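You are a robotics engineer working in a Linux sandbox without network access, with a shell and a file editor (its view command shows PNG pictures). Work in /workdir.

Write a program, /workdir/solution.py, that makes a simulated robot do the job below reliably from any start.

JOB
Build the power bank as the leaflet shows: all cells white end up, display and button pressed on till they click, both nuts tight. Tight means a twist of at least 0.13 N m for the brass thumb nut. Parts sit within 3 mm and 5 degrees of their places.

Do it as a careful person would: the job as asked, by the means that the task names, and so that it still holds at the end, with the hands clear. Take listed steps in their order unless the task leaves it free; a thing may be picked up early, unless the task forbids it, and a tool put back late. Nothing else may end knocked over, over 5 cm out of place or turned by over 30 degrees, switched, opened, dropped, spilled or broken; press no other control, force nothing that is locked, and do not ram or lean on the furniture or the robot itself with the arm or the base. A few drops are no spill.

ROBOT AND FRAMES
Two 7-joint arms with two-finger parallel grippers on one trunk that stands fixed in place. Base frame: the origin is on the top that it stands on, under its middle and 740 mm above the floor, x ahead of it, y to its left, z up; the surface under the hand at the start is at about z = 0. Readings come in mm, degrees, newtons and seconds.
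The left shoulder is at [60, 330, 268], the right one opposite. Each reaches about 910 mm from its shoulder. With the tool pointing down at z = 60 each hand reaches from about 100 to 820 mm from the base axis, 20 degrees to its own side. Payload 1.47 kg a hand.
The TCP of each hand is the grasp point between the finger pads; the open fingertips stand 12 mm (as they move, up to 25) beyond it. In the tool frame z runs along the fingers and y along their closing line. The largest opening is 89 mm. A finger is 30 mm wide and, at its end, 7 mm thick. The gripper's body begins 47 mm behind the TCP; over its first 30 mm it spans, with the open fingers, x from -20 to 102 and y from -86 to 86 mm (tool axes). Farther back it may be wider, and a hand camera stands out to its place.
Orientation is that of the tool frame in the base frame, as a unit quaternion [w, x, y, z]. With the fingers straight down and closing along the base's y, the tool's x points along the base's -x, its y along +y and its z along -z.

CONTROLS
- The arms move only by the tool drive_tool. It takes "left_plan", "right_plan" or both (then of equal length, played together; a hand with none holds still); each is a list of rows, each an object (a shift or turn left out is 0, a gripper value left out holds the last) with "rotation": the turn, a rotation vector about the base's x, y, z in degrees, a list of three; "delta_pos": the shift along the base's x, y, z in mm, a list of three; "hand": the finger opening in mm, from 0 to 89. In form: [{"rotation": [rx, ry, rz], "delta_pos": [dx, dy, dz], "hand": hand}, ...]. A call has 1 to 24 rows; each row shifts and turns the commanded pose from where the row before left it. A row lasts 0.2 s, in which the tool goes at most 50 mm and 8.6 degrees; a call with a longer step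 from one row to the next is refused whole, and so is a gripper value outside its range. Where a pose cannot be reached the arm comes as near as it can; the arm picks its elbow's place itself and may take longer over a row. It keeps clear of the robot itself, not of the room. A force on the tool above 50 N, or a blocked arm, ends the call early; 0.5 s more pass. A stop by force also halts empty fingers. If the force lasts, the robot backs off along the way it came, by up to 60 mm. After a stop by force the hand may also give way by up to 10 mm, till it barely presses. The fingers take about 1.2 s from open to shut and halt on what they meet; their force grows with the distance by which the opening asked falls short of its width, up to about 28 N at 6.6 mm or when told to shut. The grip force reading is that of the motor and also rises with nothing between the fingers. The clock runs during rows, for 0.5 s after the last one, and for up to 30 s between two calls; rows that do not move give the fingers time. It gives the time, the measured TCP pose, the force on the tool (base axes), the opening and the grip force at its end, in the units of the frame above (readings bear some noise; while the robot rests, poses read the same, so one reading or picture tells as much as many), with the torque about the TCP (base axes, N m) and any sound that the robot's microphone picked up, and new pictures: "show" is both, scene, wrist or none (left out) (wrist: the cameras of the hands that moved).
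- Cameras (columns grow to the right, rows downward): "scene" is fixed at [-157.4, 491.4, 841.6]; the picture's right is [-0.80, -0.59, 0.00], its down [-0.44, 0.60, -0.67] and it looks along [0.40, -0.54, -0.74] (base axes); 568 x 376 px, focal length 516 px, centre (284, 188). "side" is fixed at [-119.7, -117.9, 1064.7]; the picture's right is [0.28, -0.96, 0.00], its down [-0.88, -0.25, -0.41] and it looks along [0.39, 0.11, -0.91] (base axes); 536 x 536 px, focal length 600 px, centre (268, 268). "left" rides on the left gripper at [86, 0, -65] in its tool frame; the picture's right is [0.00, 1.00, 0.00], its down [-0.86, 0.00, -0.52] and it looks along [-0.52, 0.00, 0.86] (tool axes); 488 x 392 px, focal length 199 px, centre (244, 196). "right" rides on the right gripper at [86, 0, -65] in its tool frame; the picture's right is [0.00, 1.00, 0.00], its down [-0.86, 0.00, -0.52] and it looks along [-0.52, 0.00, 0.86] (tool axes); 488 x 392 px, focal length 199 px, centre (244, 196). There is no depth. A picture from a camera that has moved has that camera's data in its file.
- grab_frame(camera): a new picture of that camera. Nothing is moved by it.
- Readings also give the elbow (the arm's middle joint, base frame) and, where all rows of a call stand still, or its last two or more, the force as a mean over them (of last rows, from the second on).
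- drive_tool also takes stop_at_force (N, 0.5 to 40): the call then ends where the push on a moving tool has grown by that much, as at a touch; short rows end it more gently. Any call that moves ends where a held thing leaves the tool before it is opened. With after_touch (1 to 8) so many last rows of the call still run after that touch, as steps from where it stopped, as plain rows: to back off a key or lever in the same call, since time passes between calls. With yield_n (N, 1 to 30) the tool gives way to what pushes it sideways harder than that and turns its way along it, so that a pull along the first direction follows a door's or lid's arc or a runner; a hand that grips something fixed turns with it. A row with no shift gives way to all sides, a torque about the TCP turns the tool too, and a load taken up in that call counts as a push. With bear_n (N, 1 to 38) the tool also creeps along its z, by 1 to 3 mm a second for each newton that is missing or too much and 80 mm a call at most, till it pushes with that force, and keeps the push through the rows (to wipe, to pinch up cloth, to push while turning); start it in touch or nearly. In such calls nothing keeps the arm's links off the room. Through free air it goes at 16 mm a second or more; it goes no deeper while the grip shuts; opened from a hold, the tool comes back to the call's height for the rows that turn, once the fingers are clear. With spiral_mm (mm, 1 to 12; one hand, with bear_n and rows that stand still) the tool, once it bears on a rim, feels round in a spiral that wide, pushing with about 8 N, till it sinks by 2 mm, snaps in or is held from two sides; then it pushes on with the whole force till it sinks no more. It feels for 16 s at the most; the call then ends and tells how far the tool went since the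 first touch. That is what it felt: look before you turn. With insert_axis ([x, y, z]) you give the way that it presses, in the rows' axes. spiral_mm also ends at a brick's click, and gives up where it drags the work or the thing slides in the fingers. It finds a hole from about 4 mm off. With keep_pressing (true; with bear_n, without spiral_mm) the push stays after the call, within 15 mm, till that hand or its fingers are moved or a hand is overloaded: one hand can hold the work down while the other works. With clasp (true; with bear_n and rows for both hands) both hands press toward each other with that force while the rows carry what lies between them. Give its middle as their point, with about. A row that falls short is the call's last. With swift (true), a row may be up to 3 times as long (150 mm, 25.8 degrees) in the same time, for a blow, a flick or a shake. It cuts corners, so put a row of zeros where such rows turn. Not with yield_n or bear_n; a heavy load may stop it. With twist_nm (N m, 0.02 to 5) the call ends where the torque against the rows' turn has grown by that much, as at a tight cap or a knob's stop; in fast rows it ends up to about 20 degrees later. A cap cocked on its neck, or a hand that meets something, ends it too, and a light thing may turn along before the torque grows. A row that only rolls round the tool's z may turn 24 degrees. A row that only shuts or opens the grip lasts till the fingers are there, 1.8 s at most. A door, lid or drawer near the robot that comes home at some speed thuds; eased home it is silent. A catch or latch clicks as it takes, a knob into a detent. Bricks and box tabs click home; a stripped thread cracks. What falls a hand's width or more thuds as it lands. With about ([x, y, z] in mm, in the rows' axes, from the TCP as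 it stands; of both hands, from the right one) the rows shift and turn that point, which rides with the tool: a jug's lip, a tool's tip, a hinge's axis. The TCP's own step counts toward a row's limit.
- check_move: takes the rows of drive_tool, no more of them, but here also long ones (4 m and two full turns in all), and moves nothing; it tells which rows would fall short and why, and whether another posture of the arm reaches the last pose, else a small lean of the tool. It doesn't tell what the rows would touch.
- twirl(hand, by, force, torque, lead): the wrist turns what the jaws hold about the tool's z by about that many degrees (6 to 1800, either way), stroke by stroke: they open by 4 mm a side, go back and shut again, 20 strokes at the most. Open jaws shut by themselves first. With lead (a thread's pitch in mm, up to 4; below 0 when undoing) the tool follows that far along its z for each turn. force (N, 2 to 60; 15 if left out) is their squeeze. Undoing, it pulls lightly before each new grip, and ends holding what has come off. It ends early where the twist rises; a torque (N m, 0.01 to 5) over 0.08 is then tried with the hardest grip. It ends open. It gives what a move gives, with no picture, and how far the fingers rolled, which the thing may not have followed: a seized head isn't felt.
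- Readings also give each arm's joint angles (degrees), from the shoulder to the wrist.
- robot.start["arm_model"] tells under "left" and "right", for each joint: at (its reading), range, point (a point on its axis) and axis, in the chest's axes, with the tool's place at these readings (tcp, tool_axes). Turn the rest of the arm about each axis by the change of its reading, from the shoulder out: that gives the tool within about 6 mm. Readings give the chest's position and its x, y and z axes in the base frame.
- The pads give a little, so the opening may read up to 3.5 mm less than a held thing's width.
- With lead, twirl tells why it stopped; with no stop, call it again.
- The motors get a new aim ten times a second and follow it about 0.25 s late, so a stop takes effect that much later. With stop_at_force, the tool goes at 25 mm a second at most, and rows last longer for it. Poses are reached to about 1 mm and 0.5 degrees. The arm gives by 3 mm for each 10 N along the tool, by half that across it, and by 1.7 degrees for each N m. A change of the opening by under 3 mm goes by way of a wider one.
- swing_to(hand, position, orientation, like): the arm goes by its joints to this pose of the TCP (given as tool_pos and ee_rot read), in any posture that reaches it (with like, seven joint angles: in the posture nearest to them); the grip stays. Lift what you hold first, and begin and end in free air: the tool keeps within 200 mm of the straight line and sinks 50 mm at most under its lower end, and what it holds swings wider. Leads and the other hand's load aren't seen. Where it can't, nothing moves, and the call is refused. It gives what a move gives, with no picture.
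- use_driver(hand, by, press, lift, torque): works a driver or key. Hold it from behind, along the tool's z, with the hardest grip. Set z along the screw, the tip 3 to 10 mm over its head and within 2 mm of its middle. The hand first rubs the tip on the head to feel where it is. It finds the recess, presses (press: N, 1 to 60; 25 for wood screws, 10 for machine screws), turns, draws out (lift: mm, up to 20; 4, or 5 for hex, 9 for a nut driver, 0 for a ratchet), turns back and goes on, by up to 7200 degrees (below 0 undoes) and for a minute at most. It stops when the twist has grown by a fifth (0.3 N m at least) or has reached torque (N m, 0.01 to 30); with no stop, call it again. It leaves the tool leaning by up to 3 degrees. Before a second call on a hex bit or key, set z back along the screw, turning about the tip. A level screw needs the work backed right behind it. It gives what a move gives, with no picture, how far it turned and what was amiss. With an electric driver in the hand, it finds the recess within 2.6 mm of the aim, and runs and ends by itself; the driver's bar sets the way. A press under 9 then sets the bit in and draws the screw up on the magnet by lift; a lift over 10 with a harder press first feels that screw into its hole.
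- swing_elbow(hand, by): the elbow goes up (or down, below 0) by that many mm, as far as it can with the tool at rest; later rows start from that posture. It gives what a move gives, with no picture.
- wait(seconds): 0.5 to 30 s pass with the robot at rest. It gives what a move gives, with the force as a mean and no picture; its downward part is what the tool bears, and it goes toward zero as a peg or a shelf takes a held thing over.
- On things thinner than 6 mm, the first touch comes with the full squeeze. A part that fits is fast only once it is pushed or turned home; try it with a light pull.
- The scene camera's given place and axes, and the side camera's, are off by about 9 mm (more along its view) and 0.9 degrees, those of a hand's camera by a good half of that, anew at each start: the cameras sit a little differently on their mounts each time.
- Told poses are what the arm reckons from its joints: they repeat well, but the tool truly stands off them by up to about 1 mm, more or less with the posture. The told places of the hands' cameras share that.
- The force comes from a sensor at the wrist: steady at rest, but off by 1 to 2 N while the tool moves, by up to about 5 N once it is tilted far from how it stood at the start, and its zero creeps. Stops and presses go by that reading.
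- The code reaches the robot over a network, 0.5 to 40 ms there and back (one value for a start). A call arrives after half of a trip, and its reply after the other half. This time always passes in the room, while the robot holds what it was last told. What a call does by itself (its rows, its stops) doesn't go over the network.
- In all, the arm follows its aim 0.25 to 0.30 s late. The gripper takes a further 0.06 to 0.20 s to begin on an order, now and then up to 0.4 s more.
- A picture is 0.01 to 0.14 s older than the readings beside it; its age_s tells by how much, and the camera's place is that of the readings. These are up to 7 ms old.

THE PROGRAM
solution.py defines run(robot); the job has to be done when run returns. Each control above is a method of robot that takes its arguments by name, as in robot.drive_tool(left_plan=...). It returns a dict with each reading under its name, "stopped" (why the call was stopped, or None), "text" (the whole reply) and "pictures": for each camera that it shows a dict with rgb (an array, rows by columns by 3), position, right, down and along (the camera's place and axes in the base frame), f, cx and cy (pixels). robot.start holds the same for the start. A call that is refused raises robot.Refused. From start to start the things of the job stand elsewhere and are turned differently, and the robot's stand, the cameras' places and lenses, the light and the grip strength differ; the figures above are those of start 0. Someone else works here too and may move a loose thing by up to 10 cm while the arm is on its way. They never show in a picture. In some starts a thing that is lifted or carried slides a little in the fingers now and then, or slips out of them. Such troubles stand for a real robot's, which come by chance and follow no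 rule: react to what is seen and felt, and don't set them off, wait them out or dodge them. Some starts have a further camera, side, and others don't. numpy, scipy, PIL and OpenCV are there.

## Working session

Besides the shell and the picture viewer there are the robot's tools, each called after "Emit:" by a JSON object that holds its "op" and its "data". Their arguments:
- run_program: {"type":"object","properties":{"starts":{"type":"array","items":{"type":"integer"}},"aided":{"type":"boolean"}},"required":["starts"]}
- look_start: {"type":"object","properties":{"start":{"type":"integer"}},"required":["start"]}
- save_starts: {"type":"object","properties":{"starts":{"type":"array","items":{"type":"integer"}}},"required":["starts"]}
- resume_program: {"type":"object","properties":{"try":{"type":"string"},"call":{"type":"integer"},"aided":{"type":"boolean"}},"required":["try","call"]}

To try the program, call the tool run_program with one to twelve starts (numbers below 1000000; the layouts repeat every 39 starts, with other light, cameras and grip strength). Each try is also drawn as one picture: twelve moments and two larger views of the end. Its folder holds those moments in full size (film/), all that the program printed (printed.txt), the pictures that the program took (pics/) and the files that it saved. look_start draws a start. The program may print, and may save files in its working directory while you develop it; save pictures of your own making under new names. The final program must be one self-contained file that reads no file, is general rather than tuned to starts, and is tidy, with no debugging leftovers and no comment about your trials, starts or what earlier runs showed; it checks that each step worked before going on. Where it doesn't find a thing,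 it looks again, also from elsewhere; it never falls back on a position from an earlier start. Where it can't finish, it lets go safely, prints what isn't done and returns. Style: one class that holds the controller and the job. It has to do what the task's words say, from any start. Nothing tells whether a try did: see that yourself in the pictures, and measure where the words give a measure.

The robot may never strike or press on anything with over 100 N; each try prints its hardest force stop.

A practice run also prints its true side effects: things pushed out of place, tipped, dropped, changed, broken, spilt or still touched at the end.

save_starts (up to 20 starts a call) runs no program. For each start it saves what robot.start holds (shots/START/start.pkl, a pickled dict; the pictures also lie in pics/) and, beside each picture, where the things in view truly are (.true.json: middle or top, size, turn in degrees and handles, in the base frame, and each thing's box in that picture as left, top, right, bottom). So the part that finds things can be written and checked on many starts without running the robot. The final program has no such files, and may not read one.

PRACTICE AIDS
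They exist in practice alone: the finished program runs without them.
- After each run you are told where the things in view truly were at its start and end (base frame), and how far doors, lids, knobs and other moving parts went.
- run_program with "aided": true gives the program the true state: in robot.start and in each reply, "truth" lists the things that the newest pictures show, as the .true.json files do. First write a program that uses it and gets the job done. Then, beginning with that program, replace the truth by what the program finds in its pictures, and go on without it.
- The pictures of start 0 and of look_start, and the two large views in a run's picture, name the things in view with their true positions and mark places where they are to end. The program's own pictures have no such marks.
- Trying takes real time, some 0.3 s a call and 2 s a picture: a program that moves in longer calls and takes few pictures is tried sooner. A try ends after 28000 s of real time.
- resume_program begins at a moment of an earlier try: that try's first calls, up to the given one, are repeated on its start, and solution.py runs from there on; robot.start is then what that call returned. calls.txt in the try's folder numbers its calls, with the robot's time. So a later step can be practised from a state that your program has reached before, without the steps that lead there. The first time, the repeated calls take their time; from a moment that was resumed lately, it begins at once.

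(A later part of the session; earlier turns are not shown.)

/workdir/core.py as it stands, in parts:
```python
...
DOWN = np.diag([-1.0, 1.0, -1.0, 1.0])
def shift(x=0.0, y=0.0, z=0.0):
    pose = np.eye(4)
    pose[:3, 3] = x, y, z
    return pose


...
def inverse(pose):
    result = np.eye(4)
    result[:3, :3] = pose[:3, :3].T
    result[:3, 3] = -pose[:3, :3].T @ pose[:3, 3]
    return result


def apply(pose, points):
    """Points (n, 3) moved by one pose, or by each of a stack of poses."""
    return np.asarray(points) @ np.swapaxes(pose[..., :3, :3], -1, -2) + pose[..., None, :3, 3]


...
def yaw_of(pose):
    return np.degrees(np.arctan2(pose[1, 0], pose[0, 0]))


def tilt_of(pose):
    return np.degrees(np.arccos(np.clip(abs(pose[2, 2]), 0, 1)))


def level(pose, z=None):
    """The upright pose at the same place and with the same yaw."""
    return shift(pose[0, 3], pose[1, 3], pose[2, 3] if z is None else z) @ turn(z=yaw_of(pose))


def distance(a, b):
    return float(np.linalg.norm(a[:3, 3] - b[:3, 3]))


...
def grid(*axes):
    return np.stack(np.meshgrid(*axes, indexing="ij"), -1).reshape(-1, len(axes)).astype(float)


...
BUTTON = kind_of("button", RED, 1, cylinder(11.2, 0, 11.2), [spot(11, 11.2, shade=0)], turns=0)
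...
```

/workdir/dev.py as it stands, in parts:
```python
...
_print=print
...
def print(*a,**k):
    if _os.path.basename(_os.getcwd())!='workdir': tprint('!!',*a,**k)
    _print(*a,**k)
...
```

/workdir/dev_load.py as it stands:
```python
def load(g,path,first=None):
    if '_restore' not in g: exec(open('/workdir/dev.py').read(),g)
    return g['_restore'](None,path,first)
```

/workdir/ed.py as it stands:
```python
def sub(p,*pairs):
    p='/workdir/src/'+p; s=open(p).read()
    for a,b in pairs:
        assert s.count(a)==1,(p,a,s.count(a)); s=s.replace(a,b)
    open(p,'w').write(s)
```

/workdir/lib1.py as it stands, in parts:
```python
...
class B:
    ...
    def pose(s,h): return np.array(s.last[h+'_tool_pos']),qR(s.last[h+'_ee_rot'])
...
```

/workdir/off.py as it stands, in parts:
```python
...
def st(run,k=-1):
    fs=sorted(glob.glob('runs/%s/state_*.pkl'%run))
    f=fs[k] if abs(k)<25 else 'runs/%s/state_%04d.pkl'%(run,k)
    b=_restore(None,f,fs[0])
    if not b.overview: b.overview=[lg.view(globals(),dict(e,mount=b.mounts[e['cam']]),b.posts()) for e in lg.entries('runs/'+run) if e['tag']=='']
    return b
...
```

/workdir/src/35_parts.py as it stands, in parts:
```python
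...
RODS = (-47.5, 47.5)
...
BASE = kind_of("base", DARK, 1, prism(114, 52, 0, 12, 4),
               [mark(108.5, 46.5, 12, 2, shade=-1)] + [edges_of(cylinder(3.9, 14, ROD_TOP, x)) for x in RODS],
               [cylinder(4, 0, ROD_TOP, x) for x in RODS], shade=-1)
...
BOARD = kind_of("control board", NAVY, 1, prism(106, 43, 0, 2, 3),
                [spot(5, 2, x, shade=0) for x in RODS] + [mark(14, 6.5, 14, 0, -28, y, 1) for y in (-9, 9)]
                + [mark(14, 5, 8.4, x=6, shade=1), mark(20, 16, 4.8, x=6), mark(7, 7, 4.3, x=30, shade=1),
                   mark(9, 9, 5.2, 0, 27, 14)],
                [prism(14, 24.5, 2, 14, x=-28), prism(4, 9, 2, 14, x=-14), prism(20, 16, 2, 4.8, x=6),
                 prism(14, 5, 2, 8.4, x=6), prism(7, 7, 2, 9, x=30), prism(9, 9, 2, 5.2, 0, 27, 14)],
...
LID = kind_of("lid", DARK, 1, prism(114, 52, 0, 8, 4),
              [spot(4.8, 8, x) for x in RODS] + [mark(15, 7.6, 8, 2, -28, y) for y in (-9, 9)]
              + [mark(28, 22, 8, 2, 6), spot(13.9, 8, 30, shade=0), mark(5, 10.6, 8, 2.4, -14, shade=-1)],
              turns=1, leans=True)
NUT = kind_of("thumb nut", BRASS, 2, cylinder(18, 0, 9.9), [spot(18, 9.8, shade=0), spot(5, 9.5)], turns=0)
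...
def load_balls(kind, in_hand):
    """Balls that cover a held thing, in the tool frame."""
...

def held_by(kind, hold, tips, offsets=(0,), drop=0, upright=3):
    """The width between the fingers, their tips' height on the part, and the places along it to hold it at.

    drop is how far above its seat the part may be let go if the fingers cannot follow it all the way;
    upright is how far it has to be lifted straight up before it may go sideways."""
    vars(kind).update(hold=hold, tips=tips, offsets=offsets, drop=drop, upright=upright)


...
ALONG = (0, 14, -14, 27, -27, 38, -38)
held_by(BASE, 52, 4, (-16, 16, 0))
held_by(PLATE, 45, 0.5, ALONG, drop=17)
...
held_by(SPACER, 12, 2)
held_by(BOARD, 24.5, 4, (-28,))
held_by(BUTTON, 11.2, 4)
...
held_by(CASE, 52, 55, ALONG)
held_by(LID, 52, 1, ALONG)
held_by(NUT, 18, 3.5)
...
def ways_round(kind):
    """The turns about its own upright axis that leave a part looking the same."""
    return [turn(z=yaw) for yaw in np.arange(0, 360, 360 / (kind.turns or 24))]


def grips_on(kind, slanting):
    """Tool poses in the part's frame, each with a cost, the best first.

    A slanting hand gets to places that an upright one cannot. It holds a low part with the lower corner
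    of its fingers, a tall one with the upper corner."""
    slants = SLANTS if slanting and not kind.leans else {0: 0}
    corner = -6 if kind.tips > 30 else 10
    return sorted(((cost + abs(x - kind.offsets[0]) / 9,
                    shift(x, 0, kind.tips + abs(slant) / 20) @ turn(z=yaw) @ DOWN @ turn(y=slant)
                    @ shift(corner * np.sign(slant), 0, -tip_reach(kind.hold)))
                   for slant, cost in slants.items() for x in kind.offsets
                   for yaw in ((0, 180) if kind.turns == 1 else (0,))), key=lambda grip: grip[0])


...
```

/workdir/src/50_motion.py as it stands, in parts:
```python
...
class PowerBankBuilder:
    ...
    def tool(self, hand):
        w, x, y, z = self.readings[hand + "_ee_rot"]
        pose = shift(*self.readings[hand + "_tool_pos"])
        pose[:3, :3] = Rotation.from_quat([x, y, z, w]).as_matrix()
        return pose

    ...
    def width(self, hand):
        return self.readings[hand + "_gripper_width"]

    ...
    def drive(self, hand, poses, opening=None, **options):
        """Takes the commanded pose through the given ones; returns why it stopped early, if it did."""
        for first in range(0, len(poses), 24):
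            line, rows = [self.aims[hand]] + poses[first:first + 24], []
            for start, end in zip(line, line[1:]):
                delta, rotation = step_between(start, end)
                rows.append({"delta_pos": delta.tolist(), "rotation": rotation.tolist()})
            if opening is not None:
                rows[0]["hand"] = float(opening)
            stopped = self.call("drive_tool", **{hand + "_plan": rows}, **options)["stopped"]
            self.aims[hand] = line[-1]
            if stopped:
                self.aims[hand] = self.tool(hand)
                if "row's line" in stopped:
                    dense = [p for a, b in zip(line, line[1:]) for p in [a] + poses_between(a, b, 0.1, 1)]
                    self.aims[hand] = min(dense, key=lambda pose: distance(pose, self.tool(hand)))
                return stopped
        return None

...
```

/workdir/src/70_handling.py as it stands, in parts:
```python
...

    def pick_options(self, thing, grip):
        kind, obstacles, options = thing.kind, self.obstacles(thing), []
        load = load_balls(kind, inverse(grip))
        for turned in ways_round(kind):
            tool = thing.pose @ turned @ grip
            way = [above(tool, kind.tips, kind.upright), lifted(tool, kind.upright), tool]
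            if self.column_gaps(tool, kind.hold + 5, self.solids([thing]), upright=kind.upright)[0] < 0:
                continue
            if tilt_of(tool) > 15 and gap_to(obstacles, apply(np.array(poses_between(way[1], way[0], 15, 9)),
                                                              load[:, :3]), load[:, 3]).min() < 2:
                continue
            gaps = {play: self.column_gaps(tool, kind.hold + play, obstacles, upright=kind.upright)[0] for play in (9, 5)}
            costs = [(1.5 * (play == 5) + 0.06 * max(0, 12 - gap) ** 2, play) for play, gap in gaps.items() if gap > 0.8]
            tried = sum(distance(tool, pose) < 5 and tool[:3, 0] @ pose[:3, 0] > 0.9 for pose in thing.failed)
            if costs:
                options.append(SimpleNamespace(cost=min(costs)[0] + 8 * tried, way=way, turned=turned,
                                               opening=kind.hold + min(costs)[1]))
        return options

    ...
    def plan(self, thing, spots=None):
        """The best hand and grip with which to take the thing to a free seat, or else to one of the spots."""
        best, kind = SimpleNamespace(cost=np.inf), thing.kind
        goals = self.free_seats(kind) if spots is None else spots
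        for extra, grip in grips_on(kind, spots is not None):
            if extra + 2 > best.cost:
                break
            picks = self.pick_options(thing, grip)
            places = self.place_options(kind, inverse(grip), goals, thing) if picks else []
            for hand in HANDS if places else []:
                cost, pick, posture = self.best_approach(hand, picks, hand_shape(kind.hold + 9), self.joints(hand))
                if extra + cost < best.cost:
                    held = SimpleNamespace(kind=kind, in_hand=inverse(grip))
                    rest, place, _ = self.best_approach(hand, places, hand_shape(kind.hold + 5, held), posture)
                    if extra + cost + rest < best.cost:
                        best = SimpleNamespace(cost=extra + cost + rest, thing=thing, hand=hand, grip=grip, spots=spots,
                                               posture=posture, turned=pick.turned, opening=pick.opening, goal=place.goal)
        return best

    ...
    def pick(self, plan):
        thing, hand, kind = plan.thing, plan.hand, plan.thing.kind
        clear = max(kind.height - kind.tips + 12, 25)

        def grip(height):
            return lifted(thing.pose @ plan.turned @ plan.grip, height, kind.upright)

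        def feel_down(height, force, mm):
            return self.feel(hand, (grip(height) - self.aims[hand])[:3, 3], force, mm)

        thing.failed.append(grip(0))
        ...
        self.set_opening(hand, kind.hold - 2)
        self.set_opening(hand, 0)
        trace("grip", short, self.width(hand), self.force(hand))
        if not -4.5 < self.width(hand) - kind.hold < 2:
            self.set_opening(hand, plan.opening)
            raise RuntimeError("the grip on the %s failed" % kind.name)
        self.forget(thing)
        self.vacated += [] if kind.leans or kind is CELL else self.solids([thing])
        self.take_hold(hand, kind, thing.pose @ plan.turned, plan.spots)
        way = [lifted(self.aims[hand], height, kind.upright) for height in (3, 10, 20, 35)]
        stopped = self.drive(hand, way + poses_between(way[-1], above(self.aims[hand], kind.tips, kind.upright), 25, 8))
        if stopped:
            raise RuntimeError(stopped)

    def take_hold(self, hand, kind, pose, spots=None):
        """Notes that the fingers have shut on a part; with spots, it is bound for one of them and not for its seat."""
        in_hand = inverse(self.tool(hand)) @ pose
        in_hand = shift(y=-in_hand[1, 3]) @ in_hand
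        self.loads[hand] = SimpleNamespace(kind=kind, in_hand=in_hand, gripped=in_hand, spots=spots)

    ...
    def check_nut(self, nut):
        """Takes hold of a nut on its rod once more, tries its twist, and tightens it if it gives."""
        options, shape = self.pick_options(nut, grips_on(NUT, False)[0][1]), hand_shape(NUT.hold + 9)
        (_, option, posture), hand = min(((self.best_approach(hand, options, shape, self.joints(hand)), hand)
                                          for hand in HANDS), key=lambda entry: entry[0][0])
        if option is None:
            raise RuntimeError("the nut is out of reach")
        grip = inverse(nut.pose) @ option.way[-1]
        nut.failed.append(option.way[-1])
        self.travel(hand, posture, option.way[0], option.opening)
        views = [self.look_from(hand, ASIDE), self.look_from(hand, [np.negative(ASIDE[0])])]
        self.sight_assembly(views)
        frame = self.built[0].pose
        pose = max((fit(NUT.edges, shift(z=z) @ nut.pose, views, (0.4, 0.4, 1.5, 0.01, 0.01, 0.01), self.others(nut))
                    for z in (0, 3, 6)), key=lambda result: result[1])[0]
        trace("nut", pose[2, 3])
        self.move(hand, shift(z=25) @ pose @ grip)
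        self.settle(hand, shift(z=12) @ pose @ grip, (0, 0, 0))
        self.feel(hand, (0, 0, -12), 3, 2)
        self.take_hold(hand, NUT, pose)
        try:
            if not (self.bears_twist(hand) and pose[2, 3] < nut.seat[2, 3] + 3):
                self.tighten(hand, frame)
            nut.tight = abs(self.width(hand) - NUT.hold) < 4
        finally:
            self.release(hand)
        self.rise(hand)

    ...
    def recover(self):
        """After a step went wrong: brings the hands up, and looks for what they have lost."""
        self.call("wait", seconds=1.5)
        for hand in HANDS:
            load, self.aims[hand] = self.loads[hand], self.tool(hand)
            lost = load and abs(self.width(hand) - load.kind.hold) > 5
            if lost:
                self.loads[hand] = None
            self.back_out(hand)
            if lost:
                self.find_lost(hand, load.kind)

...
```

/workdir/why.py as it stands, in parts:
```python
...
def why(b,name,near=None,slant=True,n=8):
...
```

```bash
cd /workdir; cat off.py dry.py why.py dev.py exp_run.py tr.sh ed.py; ls runs | tail -40
```

```text
import glob,sys,os
os.chdir('/workdir')
exec(open('/workdir/core.py').read()); exec(open('/workdir/dev.py').read())
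import lg
def st(run,k=-1):
    fs=sorted(glob.glob('runs/%s/state_*.pkl'%run))
    f=fs[k] if abs(k)<25 else 'runs/%s/state_%04d.pkl'%(run,k)
    b=_restore(None,f,fs[0])
    if not b.overview: b.overview=[lg.view(globals(),dict(e,mount=b.mounts[e['cam']]),b.posts()) for e in lg.entries('runs/'+run) if e['tag']=='']
    return b
def show(b):
    for h in HANDS: print(' ',h,b.joints(h),_p(b.tool(h)),b.loads[h] and b.loads[h].kind.name,'gap',b.travel_gaps(h,b.joints(h)[None],b.shape(h)),b.arm_gaps(h,b.joints(h)[None],b.shape(h)))
__all__=[k for k in globals() if not k.startswith('__')]
# kinematic dry run of the whole build from a survey checkpoint
from off import *
import time,traceback
class Fake:
    class Refused(Exception): pass
class Dry(PowerBankBuilder):
    def put(s,h,q):
        T=arm_state(s.arms[h],q)[0][0]; x,y,z,w=Rotation.from_matrix(T[:3,:3]).as_quat()
        s.readings.update({h+'_joint angles':list(q),h+'_tool_pos':T[:3,3],h+'_ee_rot':[w,x,y,z]})
    def call(s,c,**a):
        if c=='swing_to':
            T=shift(*a['position']); w,x,y,z=a['orientation']; T[:3,:3]=Rotation.from_quat([x,y,z,w]).as_matrix()
            s.put(a['hand'],solve_joints(s.arms[a['hand']],T,a['like'],5)[0][0]); s.swings+=1
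        if c=='drive_tool':
            h=[k for k in a if k.endswith('_plan')][0][:-5]; T=s.aims[h]
            for r in a[h+'_plan']:
                T=stepped(T,r['delta_pos'],r['rotation']); s.put(h,solve_joints(s.arms[h],T,s.joints(h),3)[0][0])
                if 'hand' in r: s.readings[h+'_gripper_width']=max(r['hand'],s.hold)
        return {'stopped':None,'text':''}
    def look(s,h): return SimpleNamespace(hand=h)
    def pick(s,p):
        s.hold=p.thing.kind.hold
        s.out.append('%s%s%.0f%s%s%s'%('>'+p.thing.kind.name.split()[-1]+':' if p.spots else '',p.hand[0],p.cost,'/%d'%round(tilt_of(p.grip)) if tilt_of(p.grip)>1 else '','F' if abs(p.posture[4])>75 else '','(%d,%d)'%tuple(p.thing.pose[:2,3]) if p.spots or p.cost>8 else ''))
        super().pick(p)
    def refit(s,*a): pass
    watch=refit_load=sight_assembly=check_seat=tighten=settle=refit
    def search(s,kind,c=None): s.out.append('SEARCH')
    def fit_assembly(s,*a): return s.built[0].pose,1
    def insert(s,h,frame,seat,drop):
        if abs(s.joints(h)[4])>75: s.out.append('f')
        s.move(h,frame@shift(z=drop)@seat@inverse(s.loads[h].in_hand)); return True
    def check_nut(s,n): n.tight=True
    def fit_part(s,kind):
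        if not s.count(kind): s.out.append('|'+kind.name.split()[-1][:3])
        if not any(t.kind is kind for t in s.things): s.out.append('MISSING'); s.add_part(kind,inverse(s.built[0].pose)@s.free_seats(kind)[0]); return True
        before=s.count(kind); return s.persist(lambda:s.advance(kind),lambda:s.count(kind)>before)
def dry(run):
    b=st(run,0); b.__class__=Dry; b.robot=Fake; b.out=[]; b.swings=0; b.hold=0; b.ncall=0
    if b.built: b.things.append(SimpleNamespace(kind=BASE,pose=b.built.pop().pose,failed=[]))
    b.take_stock(b.overview,PARTS,b.table_area())
    import off; off.print=lambda *a:b.out.append('!'+str(a[0])); off._checkpoint=lambda *a:None
    t=time.time(); left=b.assemble(); b.clear_hands()
    out=[o for k,o in enumerate(b.out) if not(o[0]=='!' and o in b.out[:k][-2:])]
    _print(run,' '.join(out),left,'swings',b.swings,'%.0fs'%(time.time()-t),flush=True); return b
from off import _print
if __name__=='__main__':
    for run in sys.argv[1:]: dry(run)
from off import *
from off import _print
def why(b,name,near=None,slant=True,n=8):
    ts=[t for t in b.things if t.kind.name.endswith(name)]
    t=min(ts,key=lambda t:np.linalg.norm(t.pose[:2,3]-near)) if near else ts[0]
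    _print(t.kind.name,_p(t.pose),'room',[ (s.pose[:3,3].round()) for s in b.room[:3]],'near',[(o.kind.name,round(distance(o.pose,t.pose))) for o in b.things+b.built if 0<distance(o.pose,t.pose)<130])
    for extra,grip in grips_on(t.kind,slant)[:n]:
        picks=b.pick_options(t,grip); s='  grip %.1f x %.0f slant %.0f picks %d'%(extra,grip[0,3],tilt_of(grip),len(picks))
        if picks: s+=' min %.1f'%min(p.cost for p in picks)
        for h in HANDS:
            sh=hand_shape(t.kind.hold+9); c,o,p=b.best_approach(h,picks,sh,b.joints(h)); s+=' | %s %.1f'%(h,c)
            if p is not None: s+=' (opt %.1f gap %.0f) %s'%(o.cost,b.arm_gaps(h,solve_joints(b.arms[h],o.way[-1],p,6)[0],sh)[0],p.round())
        _print(s)
    return t
if __name__=='__main__':
    b=st('037_start21',-1); t=why(b,'lid',n=14)
    for extra,grip in grips_on(LID,False)[:4]:
        tool=t.pose@grip
        _print([ (o.kind.name,b.column_gaps(tool,57,b.solids([o]),upright=3)[0].round(1)) for o in b.things+b.built if b.column_gaps(tool,57,b.solids([o]),upright=3)[0]<10],[b.column_gaps(tool,57,[r],upright=3)[0].round(1) for r in b.room])
# ---- development only
import pickle as _pickle, time as _time, os as _os, glob as _glob
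np.set_printoptions(suppress=True,precision=2,linewidth=170)
def _logged(cls):
    plain=cls.call
    def call(self,control,**a):
        if not hasattr(self,'log'): self.log=[]; self.ncall=0; self.tag=''
        self.ncall+=1
        j0=self.joints(a['hand']) if control=='swing_to' else None
        try: r=plain(self,control,**a)
        except self.robot.Refused as e:
            tprint('  REFUSED',self.ncall,control,str(e)[:60],np.round(a.get('like',0)))
            if control=='swing_to':
                with open('swings.txt','a') as f: _print(self.ncall,a['hand'],*np.r_[j0,a['like'],np.full(7,np.nan)].round(1),0,file=f)
            raise
        if control=='swing_to':
            with open('swings.txt','a') as f: _print(self.ncall,a['hand'],*np.r_[j0,a['like'],self.joints(a['hand'])].round(1),r['time']-self.readings.get('time',0),file=f)
        if control=='swing_to' and np.abs(self.joints(a['hand'])-a['like']).max()>15: tprint('  OFF',self.ncall,np.round(a['like']),self.joints(a['hand']).round())
        if r.get('stopped') and 'by as much as was asked' not in r['stopped']: tprint('  STOP',self.ncall,control,r['stopped'])
        extra={k:v for k,v in r.items() if not k.startswith(HANDS+('stopped',)) and k not in('stops so far','every row is in reach','hardest press of base, trunk or arm so far','text','stopped','pictures','truth','time','taken','chest position','chest axes','head pan, tilt')}
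        if extra: tprint('  extra',self.ncall,extra)
        if 'time' in r: self.readings['time']=r['time']
        for c,p in r.get('pictures',{}).items():
            self.log.append(dict(n=self.ncall,truth=r.get('truth'),load=self.loads.get(c) and (self.loads[c].kind.name,self.loads[c].in_hand),tag=self.tag,cam=c,mount=self.mounts.get(c),pic={k:v for k,v in p.items() if k!='rgb'},readings={k:v for k,v in self.readings.items() if k not in('pictures','text','truth','arm_model')}))
        self.last=r
        return r
    cls.call=call
_logged(PowerBankBuilder)
def _save(b): _pickle.dump(getattr(b,'log',[]),open('log.pkl','wb'))
_KINDS={k.name:k for k in PARTS+(RACK,TRAY)}
class _P(_pickle.Pickler):
    def persistent_id(self,o):
        if isinstance(o,SimpleNamespace) and hasattr(o,'edges') and _KINDS.get(getattr(o,'name',0)) is o: return o.name
class _U(_pickle.Unpickler):
    def persistent_load(self,n): return _KINDS[n]
def _checkpoint(b,name=''):
    st={k:v for k,v in vars(b).items() if k not in('robot','log','last','overview','readings')}
    st['readings']={k:v for k,v in b.readings.items() if k not in('pictures','text','truth')}
    st['overview']=[SimpleNamespace(**{**vars(v),'image':v.image.astype(np.float16)}) for v in b.overview] if name=='survey' else None
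    _P(open('state_%04d.pkl'%(0 if name=='survey' else b.ncall),'wb')).dump(st); tprint('== checkpoint',name,'call',b.ncall,'t',b.readings.get('time'))
def _restore(robot,path,first=None):
    b=PowerBankBuilder.__new__(PowerBankBuilder); vars(b).update(_U(open(path,'rb')).load()); b.robot=robot; b.log=[]; b.parked={h:arm_state(b.arms[h],PARKED)[1][0] for h in HANDS}
    if b.overview is None: b.overview=(_U(open(first,'rb')).load()['overview'] if first else []) or []
    for v in b.overview: v.image=v.image.astype(np.float32)
    return b
def _p(T): return '(%.1f %.1f %.1f y%.1f t%.1f)'%(*T[:3,3],yaw_of(T),tilt_of(T))
def _d(A,B):
    d,r=step_between(np.eye(4),inverse(A)@B); return '[%.2f %.2f %.2f|%.2f %.2f %.2f]'%(*d,*r)
QUIET=set()
_print=print
def tprint(*a,**k):
    with open('trace.txt','a') as f: _print(*a,file=f,**k)
def print(*a,**k):
    if _os.path.basename(_os.getcwd())!='workdir': tprint('!!',*a,**k)
    _print(*a,**k)
def trace(what,*a):
    out=[]
    if what in QUIET or _os.path.basename(_os.getcwd())=='workdir' and 'all' not in QUIET: return
    if what=='miss': tprint('(%.1f %.1f)'%tuple(a[0]),end=''); return
    if what in('refit','assembly','target','seated'):
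        t,pose,s,n=a; out=[t.kind.name.split()[-1],_p(pose),_d(t.pose,pose),'%.2f/%.0f'%(s,n)]
    elif what=='found':
        t=a[0]; out=[t.kind.name,_p(t.pose),'%.2f %.2f'%(t.support,t.match)]
    elif what=='load':
        l,pose,s,n=a; out=[_d(l.in_hand,pose),'now',_d(DOWN,pose),'%.2f/%.0f'%(s,n)]
    else: out=[np.round(x,2) if isinstance(x,(float,np.ndarray)) else x for x in a]
    (_print if 'all' in QUIET else tprint)(' ',what,*out)
def _sync(b,n):
    b.readings.update({k:v for k,v in b.robot.start.items() if k.startswith(HANDS)}); b.aims={h:b.tool(h) for h in HANDS}; b.ncall=n
def _patch(cls):
    fit_part,assemble=cls.fit_part,cls.assemble
    def fp(self,kind):
        self.tag=kind.name.split()[-1]; tprint('---',kind.name,self.ncall,self.readings.get('time'),'cpu %.0f'%_time.process_time())
        r=fit_part(self,kind); _checkpoint(self,kind.name); return r
    def asm(self):
        if not self.built: _checkpoint(self,'survey')
        return assemble(self)
    cls.fit_part,cls.assemble=fp,asm
_patch(PowerBankBuilder)
def run(robot):
    import traceback
    b=PowerBankBuilder(robot)
    try: b.build()
    except Exception as e:
        tprint(traceback.format_exc()); _print('CRASH',repr(e)[:100])
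    finally: _save(b); tprint('end',b.ncall,b.readings.get('time'),'cpu %.0f'%_time.process_time())
#!/bin/bash
# compact trace: tr.sh RUN from-pattern lines
grep -v -e '^  load' -e '^  assembly' -e '^  lower' runs/$1/trace.txt | awk -v p="$2" 'f||$0~p{f=1;print}' | awk '{k=substr($0,index($0,"[")); if($1=="REFUSED"&&k==last) next; last=k; print}' | sed -e 's/swing_to it found no way there; nothing moved//' -e 's/; the commanded pose is now the measured one//' | cut -c1-170 | head -${3:-60}
def sub(p,*pairs):
    p='/workdir/src/'+p; s=open(p).read()
    for a,b in pairs:
        assert s.count(a)==1,(p,a,s.count(a)); s=s.replace(a,b)
    open(p,'w').write(s)
033_start1
033_start6
034_start0
034_start1
034_start10
034_start11
034_start12
034_start14
034_start2
034_start3
034_start4
034_start7
034_start8
034_start9
035_start0
036_start2
037_start0
037_start1
037_start11
037_start12
037_start18
037_start19
037_start21
037_start3
037_start35
037_start4
037_start7
037_start9
038_start13
038_start15
038_start16
038_start17
038_start20
038_start22
038_start23
038_start24
038_start25
038_start26
038_start27
038_start5
```

```bash
cd /workdir; export OMP_NUM_THREADS=1; nproc; (python3 dry.py 037_start11 037_start35 038_start5 038_start13 038_start15 038_start16 > dry1.txt 2>&1 &) ; python3 why.py; ls shots/21/pics shots/19/pics; python3 - <<'E'
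import json
for s in (21,19):
    d=json.load(open(f'/workdir/shots/{s}/pics/'+[f for f in __import__('os').listdir(f'/workdir/shots/{s}/pics') if 'scene.true' in f][0]))
    print(s,str(d)[:2500])
E
```

```text
1
lid (437.3 -180.2 5.4 y-85.6 t12.1) room [array([   0., -992., 1000.]), array([ 790.,    0., 1000.]), array([ 648., -400.,   83.])] near []
  grip 0.0 x 0 slant 0 picks 0 | left inf | right inf
  grip 0.0 x 0 slant 0 picks 0 | left inf | right inf
  grip 1.6 x 14 slant 0 picks 0 | left inf | right inf
  grip 1.6 x 14 slant 0 picks 0 | left inf | right inf
  grip 1.6 x -14 slant 0 picks 0 | left inf | right inf
  grip 1.6 x -14 slant 0 picks 0 | left inf | right inf
  grip 3.0 x 27 slant 0 picks 0 | left inf | right inf
  grip 3.0 x 27 slant 0 picks 0 | left inf | right inf
  grip 3.0 x -27 slant 0 picks 0 | left inf | right inf
  grip 3.0 x -27 slant 0 picks 0 | left inf | right inf
  grip 4.2 x 38 slant 0 picks 0 | left inf | right inf
  grip 4.2 x 38 slant 0 picks 0 | left inf | right inf
  grip 4.2 x -38 slant 0 picks 0 | left inf | right inf
  grip 4.2 x -38 slant 0 picks 0 | left inf | right inf
[('lid', np.float64(2.0))] [np.float64(12.0), np.float64(12.0), np.float64(-6.2), np.float64(-19.0)]
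[('lid', np.float64(2.0))] [np.float64(12.0), np.float64(12.0), np.float64(-6.2), np.float64(-19.0)]
[('lid', np.float64(2.0))] [np.float64(12.0), np.float64(12.0), np.float64(-12.9), np.float64(-5.8)]
[('lid', np.float64(2.0))] [np.float64(12.0), np.float64(12.0), np.float64(-12.9), np.float64(-5.8)]
shots/19/pics:
000_left.json
000_left.png
000_left.true.json
000_right.json
000_right.png
000_right.true.json
000_scene.json
000_scene.png
000_scene.true.json
000_side.json
000_side.png
000_side.true.json

shots/21/pics:
000_left.json
000_left.png
000_left.true.json
000_right.json
000_right.png
000_right.true.json
000_scene.json
000_scene.png
000_scene.true.json
000_side.json
000_side.png
000_side.true.json
21 {'time_s': 0.0, 'things': [{'name': 'power bank base', 'centre': [259.0, -363.0, 54.0], 'size': [114.0, 52.0, 108.0], 'yaw': -35.0, 'tilt': 0, 'foot_top_z': [0.0, 108.0], 'box': [282, 210, 325, 243]}, {'name': 'green contact plate', 'centre': [219.0, -571.0, 11.0], 'size': [107.0, 45.0, 5.0], 'yaw': -60.0, 'tilt': 0, 'foot_top_z': [8.0, 13.0], 'box': [260, 165, 297, 188]}, {'name': 'black cell holder', 'centre': [-24.0, -591.0, 12.0], 'size': [107.0, 45.0, 24.0], 'yaw': -111.0, 'tilt': 0, 'foot_top_z': [0.0, 24.0], 'box': [328, 129, 346, 158]}, {'name': 'purple cell', 'centre': [255.0, -132.0, 33.0], 'size': [18.0, 18.0, 65.0], 'yaw': -90.0, 'tilt': 0, 'foot_top_z': [0.0, 65.0], 'box': [352, 289, 364, 305]}, {'name': 'purple cell', 'centre': [255.0, -183.0, 33.0], 'size': [18.0, 18.0, 65.0], 'yaw': -43.0, 'tilt': 0, 'foot_top_z': [0.0, 65.0], 'box': [340, 272, 351, 288]}, {'name': 'purple cell', 'centre': [255.0, -232.0, 33.0], 'size': [18.0, 18.0, 65.0], 'yaw': 4.0, 'tilt': 0, 'foot_top_z': [0.0, 65.0], 'box': [329, 256, 338, 271]}, {'name': 'purple cell', 'centre':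 [291.0, -454.0, 33.0], 'size': [18.0, 18.0, 65.0], 'yaw': -31.0, 'tilt': 0, 'foot_top_z': [0.0, 65.0], 'box': [273, 199, 280, 217]}, {'name': 'purple cell', 'centre': [263.0, -35.0, 33.0], 'size': [18.0, 18.0, 65.0], 'yaw': 71.0, 'tilt': 0, 'foot_top_z': [0.0, 65.0], 'box': [375, 329, 389, 346]}, {'name': 'purple cell', 'centre': [205.0, -183.0, 33.0], 'size': [18.0, 18.0, 65.0], 'yaw': 145.0, 'tilt': 0, 'foot_top_z': [0.0, 65.0], 'box': [356, 262, 367, 278]}, {'name': 'purple cell', 'centre': [205.0, -232.0, 33.0], 'size': [18.0, 18.0, 65.0], 'yaw': -168.0, 'tilt': 0, 'foot_top_z': [0.0, 65.0], 'box': [345, 246, 355, 262]}, {'name': 'purple cell', 'centre': [92.0, -451.0, 33.0], 'size': [18.0, 18.0, 65.0], 'yaw': 147.0, 'tilt': 0, 'foot_top_z': [0.0, 65.0], 'box': [331, 172, 340, 190]}, {'name': 'orange cell cap', 'centre': [9.0, -461.0, 7.0], 'size': [107.0, 45.0, 14.0], 'yaw': 81.0, 'tilt': 0, 'foot_top_z': [0.0, 14.0], 'box': [340, 163, 358, 189]}, {'name': 'white spacer', 'centre': [363.0, -633.0, 5.0], 'size': [12.0, 12.0, 10.0], 'yaw': 176.0, 'tilt': 0, 'foot_top_z': [0.0, 10.0]}, {'name': 'white spacer', 'centre': [138.0, -469.0, 5.0], 'size': [12.0, 12.0, 10.0], 'yaw': -148.0, 'tilt': 0, 'foot_top_z': [0.0, 10.0]}, {'name': 'blue control board', 'centre': [333.0, -216.0, 15.0], 'size': [106.0, 43.0, 14.0], 'yaw': -97.0, 'tilt': 0, 'foot_top_z': [8.0, 22.0], 'box': [294, 268, 327, 312]
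19 {'time_s': 0.0, 'things': [{'name': 'power bank base', 'centre': [173.0, -352.0, 54.0], 'size': [114.0, 52.0, 108.0], 'yaw': 102.0, 'tilt': 0, 'foot_top_z': [0.0, 108.0], 'box': [318, 205, 333, 217]}, {'name': 'green contact plate', 'centre': [294.0, -416.0, 7.0], 'size': [107.0, 45.0, 5.0], 'yaw': -57.0, 'tilt': 5, 'foot_top_z': [0.0, 14.0], 'box': [321, 164, 337, 180]}, {'name': 'black cell holder', 'centre': [133.0, -487.0, 12.0], 'size': [107.0, 45.0, 24.0], 'yaw': 153.0, 'tilt': 0, 'foot_top_z': [0.0, 24.0]}, {'name': 'purple cell', 'centre': [305.0, 18.0, 33.0], 'size': [18.0, 18.0, 65.0], 'yaw': -90.0, 'tilt': 0, 'foot_top_z': [0.0, 65.0], 'box': [227, 203, 235, 213]}, {'name': 'purple cell', 'centre': [305.0, -33.0, 33.0], 'size': [18.0, 18.0, 65.0], 'yaw': -43.0, 'tilt': 0, 'foot_top_z': [0.0, 65.0], 'box': [240, 198, 247, 208]}, {'name': 'purple cell', 'centre': [305.0, -82.0, 33.0], 'size': [18.0, 18.0, 65.0], 'yaw': 4.0, 'tilt': 0, 'foot_top_z': [0.0, 65.0], 'box': [252, 193, 259, 203]}, {'name': 'purple cell', 'centre': [450.0, -145.0, 33.0], 'size': [18.0, 18.0, 65.0], 'yaw': -125.0, 'tilt': 0, 'foot_top_z': [0.0, 65.0], 'box': [254, 159, 260, 172]}, {'name': 'purple cell', 'centre': [131.0, 42.0, 33.0], 'size': [18.0, 18.0, 65.0], 'yaw': -167.0, 'tilt': 0, 'foot_top_z': [0.0, 65.0], 'box': [235, 250, 244, 260]}, {'name': 'purple cell', 'centre': [255.0, -33.0, 33.0], 'size': [18.0, 18.0, 65.0], 'yaw': 145.0, 'tilt': 0, 'foot_top_z': [0.0, 65.0], 'box': [244, 209, 251, 219]}, {'name': 'purple cell', 'centre': [255.0, -82.0, 33.0], 'size': [18.0, 18.0, 65.0], 'yaw': -168.0, 'tilt': 0, 'foot_top_z': [0.0, 65.0], 'box': [257, 204, 263, 214]}, {'name': 'purple cell', 'centre': [255.0, -133.0, 33.0], 'size': [18.0, 18.0, 65.0], 'yaw': -121.0, 'tilt': 0, 'foot_top_z':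 [0.0, 65.0], 'box': [270, 199, 275, 209]}, {'name': 'orange cell cap', 'centre': [307.0, -570.0, 7.0], 'size': [107.0, 45.0, 14.0], 'yaw': 74.0, 'tilt': 0, 'foot_top_z': [0.0, 14.0], 'box': [346, 154, 366, 162]}, {'name': 'white spacer', 'centre': [281.0, -295.0, 5.0], 'size': [12.0, 12.0, 10.0], 'yaw': -107.0, 'tilt': 0, 'foot_top_z': [0.0, 10.0]}, {'name': 'white spacer', 'centre': [402.0, -514.0, 5.0], 'size': [12.0, 12.0, 10.0], 'yaw': 114.0, 'tilt': 0, 'foot_top_z': [0.0, 10.0]}, {'name': 'blue control board', 'centre': [388.0, -69.0, 15.0], 'size': [106.0, 43.0, 14.0], 'yaw': -92.0, 'tilt': 0, 'foot_top_z': [8.0, 22.0], 'box': [233, 179, 260, 195]}, {'name': 'silver case', 'cent
```

```bash
cd /workdir; grep -h -e 'STOP' runs/037_*/trace.txt | sed -e 's/STOP [0-9]* //' -e 's/[0-9.]\+/N/g' | sort | uniq -c | sort -rn | cut -c1-260; grep -c 'plan power\|plan base' runs/037_*/trace.txt; cat dry1.txt
```

```text
     15   drive_tool stopped in row N (right hand): the torque grew by the amount asked; the commanded pose is now the measured one
     14   twirl the twist at the wrist rose to the torque asked for
      4   drive_tool stopped in row N (right hand): the held thing left the tool; the commanded pose is now the measured one
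      3   drive_tool stopped in row N (left hand): the torque grew by the amount asked; the commanded pose is now the measured one
      1 (N N)(N N)  drive_tool stopped in row N (right hand): the torque grew by the amount asked; the commanded pose is now the measured one
      1 (N -N)(N N)  twirl the twist at the wrist rose to the torque asked for
      1 (N -N)(N -N)(N -N)(N N)  drive_tool stopped in row N (right hand): the torque grew by the amount asked; the commanded pose is now the measured one
      1 (N -N)(N -N)(N -N)  drive_tool stopped in row N (right hand): the torque grew by the amount asked; the commanded pose is now the measured one
      1 (N -N)(N -N)(-N N)  drive_tool stopped in row N (right hand): the torque grew by the amount asked; the commanded pose is now the measured one
      1 (N -N)(N -N)  drive_tool stopped in row N (right hand): the torque grew by the amount asked; the commanded pose is now the measured one
      1 (N -N)  drive_tool stopped in row N (right hand): the torque grew by the amount asked; the commanded pose is now the measured one
      1 (-N N)(-N N)(-N N)(N N)(N -N)(-N N)  drive_tool stopped in row N (left hand): the torque grew by the amount asked; the commanded pose is now the measured one
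      1 (-N N)(-N N)(-N N)(-N N)(N -N)  drive_tool stopped in row N (right hand): the torque grew by the amount asked; the commanded pose is now the measured one
      1 (-N N)(-N N)  twirl the twist at the wrist rose to the torque asked for
      1 (-N N)(-N N)  drive_tool stopped in row N (right hand): the torque grew by the amount asked; the commanded pose is now the measured one
      1 (-N N)  twirl the twist at the wrist rose to the torque asked for
      1 (-N -N)(N -N)(N -N)  drive_tool stopped in row N (right hand): the torque grew by the amount asked; the commanded pose is now the measured one
      1 (-N -N)(-N -N)  twirl the twist at the wrist rose to the torque asked for
      1   swing_to stopped (right hand): the arm was blocked; the commanded pose is now the measured one
      1   drive_tool stopped in row N (left hand): the held thing left the tool; the commanded pose is now the measured one
runs/037_start0/trace.txt:0
runs/037_start1/trace.txt:0
runs/037_start11/trace.txt:0
runs/037_start12/trace.txt:1
runs/037_start18/trace.txt:2
runs/037_start19/trace.txt:0
runs/037_start21/trace.txt:1
runs/037_start3/trace.txt:0
runs/037_start35/trace.txt:0
runs/037_start4/trace.txt:0
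runs/037_start7/trace.txt:1
runs/037_start9/trace.txt:0
```

```bash
cd /workdir; export OMP_NUM_THREADS=1; cp -r src src_v4; python3 - <<'E'
from ed import sub
sub('35_parts.py',
('''def held_by(kind, hold, tips, offsets=(0,), drop=0, upright=3):
    """The width between the fingers, their tips' height on the part, and the places along it to hold it at.
''','''def held_by(kind, hold, tips, offsets=(0,), yaws=(0,), drop=0, upright=3):
    """The width between the fingers, their tips' height on the part, their places along it and turns on it.
'''),
('offsets=offsets, drop=drop','offsets=offsets, yaws=yaws, drop=drop'),
('held_by(BASE, 52, 4, (-16, 16, 0))','held_by(BASE, 4, 72, RODS[:1], (90, -90))'),
('held_by(BOARD, 24.5, 4, (-28,))','held_by(BOARD, 24.5, 4, (-28,), (0, 180))'),
('held_by(LID, 52, 1, ALONG)','held_by(LID, 52, 1, ALONG, (0, 180))'),
('''for x in kind.offsets
                   for yaw in ((0, 180) if kind.turns == 1 else (0,))), key=lambda grip: grip[0])''',
'''for x in kind.offsets for yaw in kind.yaws),
                  key=lambda grip: grip[0])'''),
('''def grips_on(kind, slanting):''','''def as_if_flat(thing):
    """In a leaning thing's own frame, the level pose at the height of its lowest corner."""
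    corners = apply(thing.pose, grid((-0.5, 0.5), (-0.5, 0.5), [0]) * (thing.kind.length, thing.kind.width, 0))
    return inverse(thing.pose) @ level(thing.pose, max(0.0, corners[:, 2].min()))


def top_of(kind):
    return max(solid.pose[2, 3] + solid.half[2] for solid in kind.solids)


def grips_on(kind, slanting):'''))
sub('50_motion.py',
('''                self.aims[hand] = self.tool(hand)
                if "row's line" in stopped:''','''                self.aims[hand] = self.tool(hand)
                if "left the tool" in stopped and self.loads[hand]:
                    self.loads[hand].slipped = True
                if "row's line" in stopped:'''))
sub('70_handling.py',
('''    def pick_options(self, thing, grip):
        kind, obstacles, options = thing.kind, self.obstacles(thing), []
        load = load_balls(kind, inverse(grip))
        for turned in ways_round(kind):
''','''    def pick_options(self, thing, grip, flat=False):
        """Ways to come down on a thing with a grip; with flat, also ways that take no heed of its lean."""
        kind, obstacles, options = thing.kind, self.obstacles(thing), []
        load = load_balls(kind, inverse(grip))
        leans = [(0, np.eye(4))] + [(3, as_if_flat(thing))] * int(flat and tilt_of(thing.pose) > 3)
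        for extra, turned in [(extra, lean @ way) for extra, lean in leans for way in ways_round(kind)]:
'''),
('''            tried = sum(distance(tool, pose) < 5 and tool[:3, 0] @ pose[:3, 0] > 0.9 for pose in thing.failed)
''','''            for failed in thing.failed:
                extra += 4 * (distance(tool, failed) < 20) * (1 + (tool[:3, 0] @ failed[:3, 0] > 0.9))
'''),
('min(costs)[0] + 8 * tried','min(costs)[0] + extra'),
('picks = self.pick_options(thing, grip)\n','picks = self.pick_options(thing, grip, spots is not None)\n'),
('clear = max(kind.height - kind.tips + 12, 25)','clear = max(top_of(kind) - kind.tips + 12, 25)'),
('self.take_hold(hand, kind, thing.pose @ plan.turned, plan.spots)','self.take_hold(hand, kind, thing.pose @ plan.turned, plan.grip, plan.spots)'),
('def take_hold(self, hand, kind, pose, spots=None):','def take_hold(self, hand, kind, pose, grip, spots=None):'),
('in_hand = shift(y=-in_hand[1, 3]) @ in_hand','in_hand[1, 3] = inverse(grip)[1, 3]'),
('gripped=in_hand, spots=spots)','gripped=in_hand, spots=spots, slipped=False)'),
('self.take_hold(hand, NUT, pose)','self.take_hold(hand, NUT, pose, grip)'),
('lost = load and abs(self.width(hand) - load.kind.hold) > 5','lost = load and (load.slipped or abs(self.width(hand) - load.kind.hold) > 5)'),
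)
E
cat dry1.txt; ./build.sh exp_run.py
```

```text
1899 solution.py
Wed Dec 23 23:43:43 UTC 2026
```

```bash
cd /workdir; export OMP_NUM_THREADS=1; timeout 560 python3 dry.py 037_start19 037_start21 038_start25 2>&1 | cut -c1-900; cat dry1.txt | cut -c1-900
```

```text
037_start19 |bas >base:r6/35(172,-352) |pla >case:r8(461,-272) r7 |hol >holder:r8/35(133,-486) r2 |cel r1 r2 r2 r3 r4 r5 r4 r5 |cap r3 |spa l4 r5 |boa r1 |but r3 |dis r3 |cas r2 |lid r4 |nut l3 r4 [] swings 76 34s
037_start21 |bas >base:r5(258,-363) |pla r7 |hol r7 |cel r2 l2 l2 l3 l5 l5 r9(290,-454) >cell:r12/35(91,-450) r6 |cap >cap:r12/35(8,-460) r3 |spa r4 >spacer:r11/35(138,-468) r4 |boa l2 |but r6 |dis r4 |cas r2 |lid >lid:r15(437,-180) r3 |nut r3 r3 [] swings 101 100s
038_start25 |bas >base:r5(72,-92) |pla r8(295,-362) |hol r3 |cel r1 r1 r3 r3 r4 r5 r4 r4 |cap r4 |spa l4 l5 |boa l1 |but r5 |dis r3 |cas r1 |lid r6 |nut r3 r3 [] swings 57 30s
037_start11 |bas |pla l6 |hol r3 |cel r1 r1 r4 r4 r5 l6 r6 r5 |cap r2 |spa r3 l4 |boa l2 |but !Trouble: no button is within reach. ['button', 'display', 'case', 'lid', 'thumb nut'] swings 54 150s
037_start35 |bas |pla l5 |hol l2 |cel l1 l2 l3 l3 l4 l5 r6 r6 |cap >cap:r9/20(617,-329) r1 |spa r4 >spacer:l20/25(40,-243) l3 |boa r9(152,190) |but l4 |dis l3 |cas l1 |lid l2 |nut r4 r3 [] swings 77 25s
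038_start5 |bas |pla l8 |hol l2 |cel r3 l2 r7 r6 r6 r7 >cell:r8(255,217) r5 l9(316,315) |cap r7 |spa r4 r4 |boa r9(307,187) |but r3 |dis l4 |cas l2 |lid l3 |nut l2 l3 [] swings 79 84s
```

```bash
cd /workdir; export OMP_NUM_THREADS=1; python3 - <<'E'
from why import *
from off import _print
b=st('037_start11',-1); t=why(b,'button',n=14)
_print([(k.kind.name,k.pose[:2,3].round()) for k in b.things+b.built[:1]])
for extra,grip in grips_on(BUTTON,True):
    picks=b.pick_options(t,grip)
    _print(extra,round(tilt_of(grip)),[(int(yaw_of(p.way[-1]@DOWN)),round(p.cost)) for p in picks])
_print(b.arms['right'].foot,b.arms['left'].foot)
E
cat dry1.txt | cut -c1-700|tail -n +4
```

```text
button (147.1 -329.4 0.0 y-0.1 t0.0) room [array([   0., -646., 1000.]), array([ 846.,    0., 1000.]), array([694.,  37.,  83.])] near [('thumb nut', 91)]
  grip 0.0 x 0 slant 0 picks 0 | left inf | right inf
  grip 1.5 x -1 slant 20 picks 0 | left inf | right inf
  grip 2.5 x 6 slant 35 picks 6 min 45.4 | left inf | right inf
  grip 3.0 x -2 slant 25 picks 5 min 60.8 | left inf | right inf
  grip 3.5 x -6 slant 35 picks 10 min 57.4 | left inf | right inf
  grip 5.0 x 9 slant 42 picks 9 min 40.3 | left inf | right inf
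  grip 5.0 x -9 slant 42 picks 9 min 56.0 | left inf | right inf
[('button', array([ 147., -329.])), ('thumb nut', array([ 358., -177.])), ('thumb nut', array([ 238., -328.])), ('tray', array([398., 364.])), ('case', array([369., -11.])), ('display', array([ 421., -152.])), ('rack', array([279., 142.])), ('lid', array([468., 126.])), ('base', array([182.,  13.]))]
0.0 0 []
1.5 20 []
2.5 35 [(44, 46), (59, 46), (74, 45), (-75, 47), (-60, 46), (-45, 46)]
3.0 25 [(119, 61), (164, 63), (179, 62), (-165, 62), (-120, 61)]
3.5 35 [(119, 58), (134, 58), (149, 73), (164, 71), (179, 58), (-165, 71), (-150, 73), (-135, 58), (-120, 58), (-105, 57)]
5.0 42 [(0, 40), (14, 41), (29, 43), (44, 44), (59, 45), (74, 44), (-45, 44), (-30, 43), (-15, 41)]
5.0 42 [(134, 56), (149, 71), (164, 71), (179, 59), (-165, 71), (-150, 71), (-135, 56), (-120, 57), (-105, 56)]
[  60.  -330.1    0. ] [ 60.  329.9   0. ]
```

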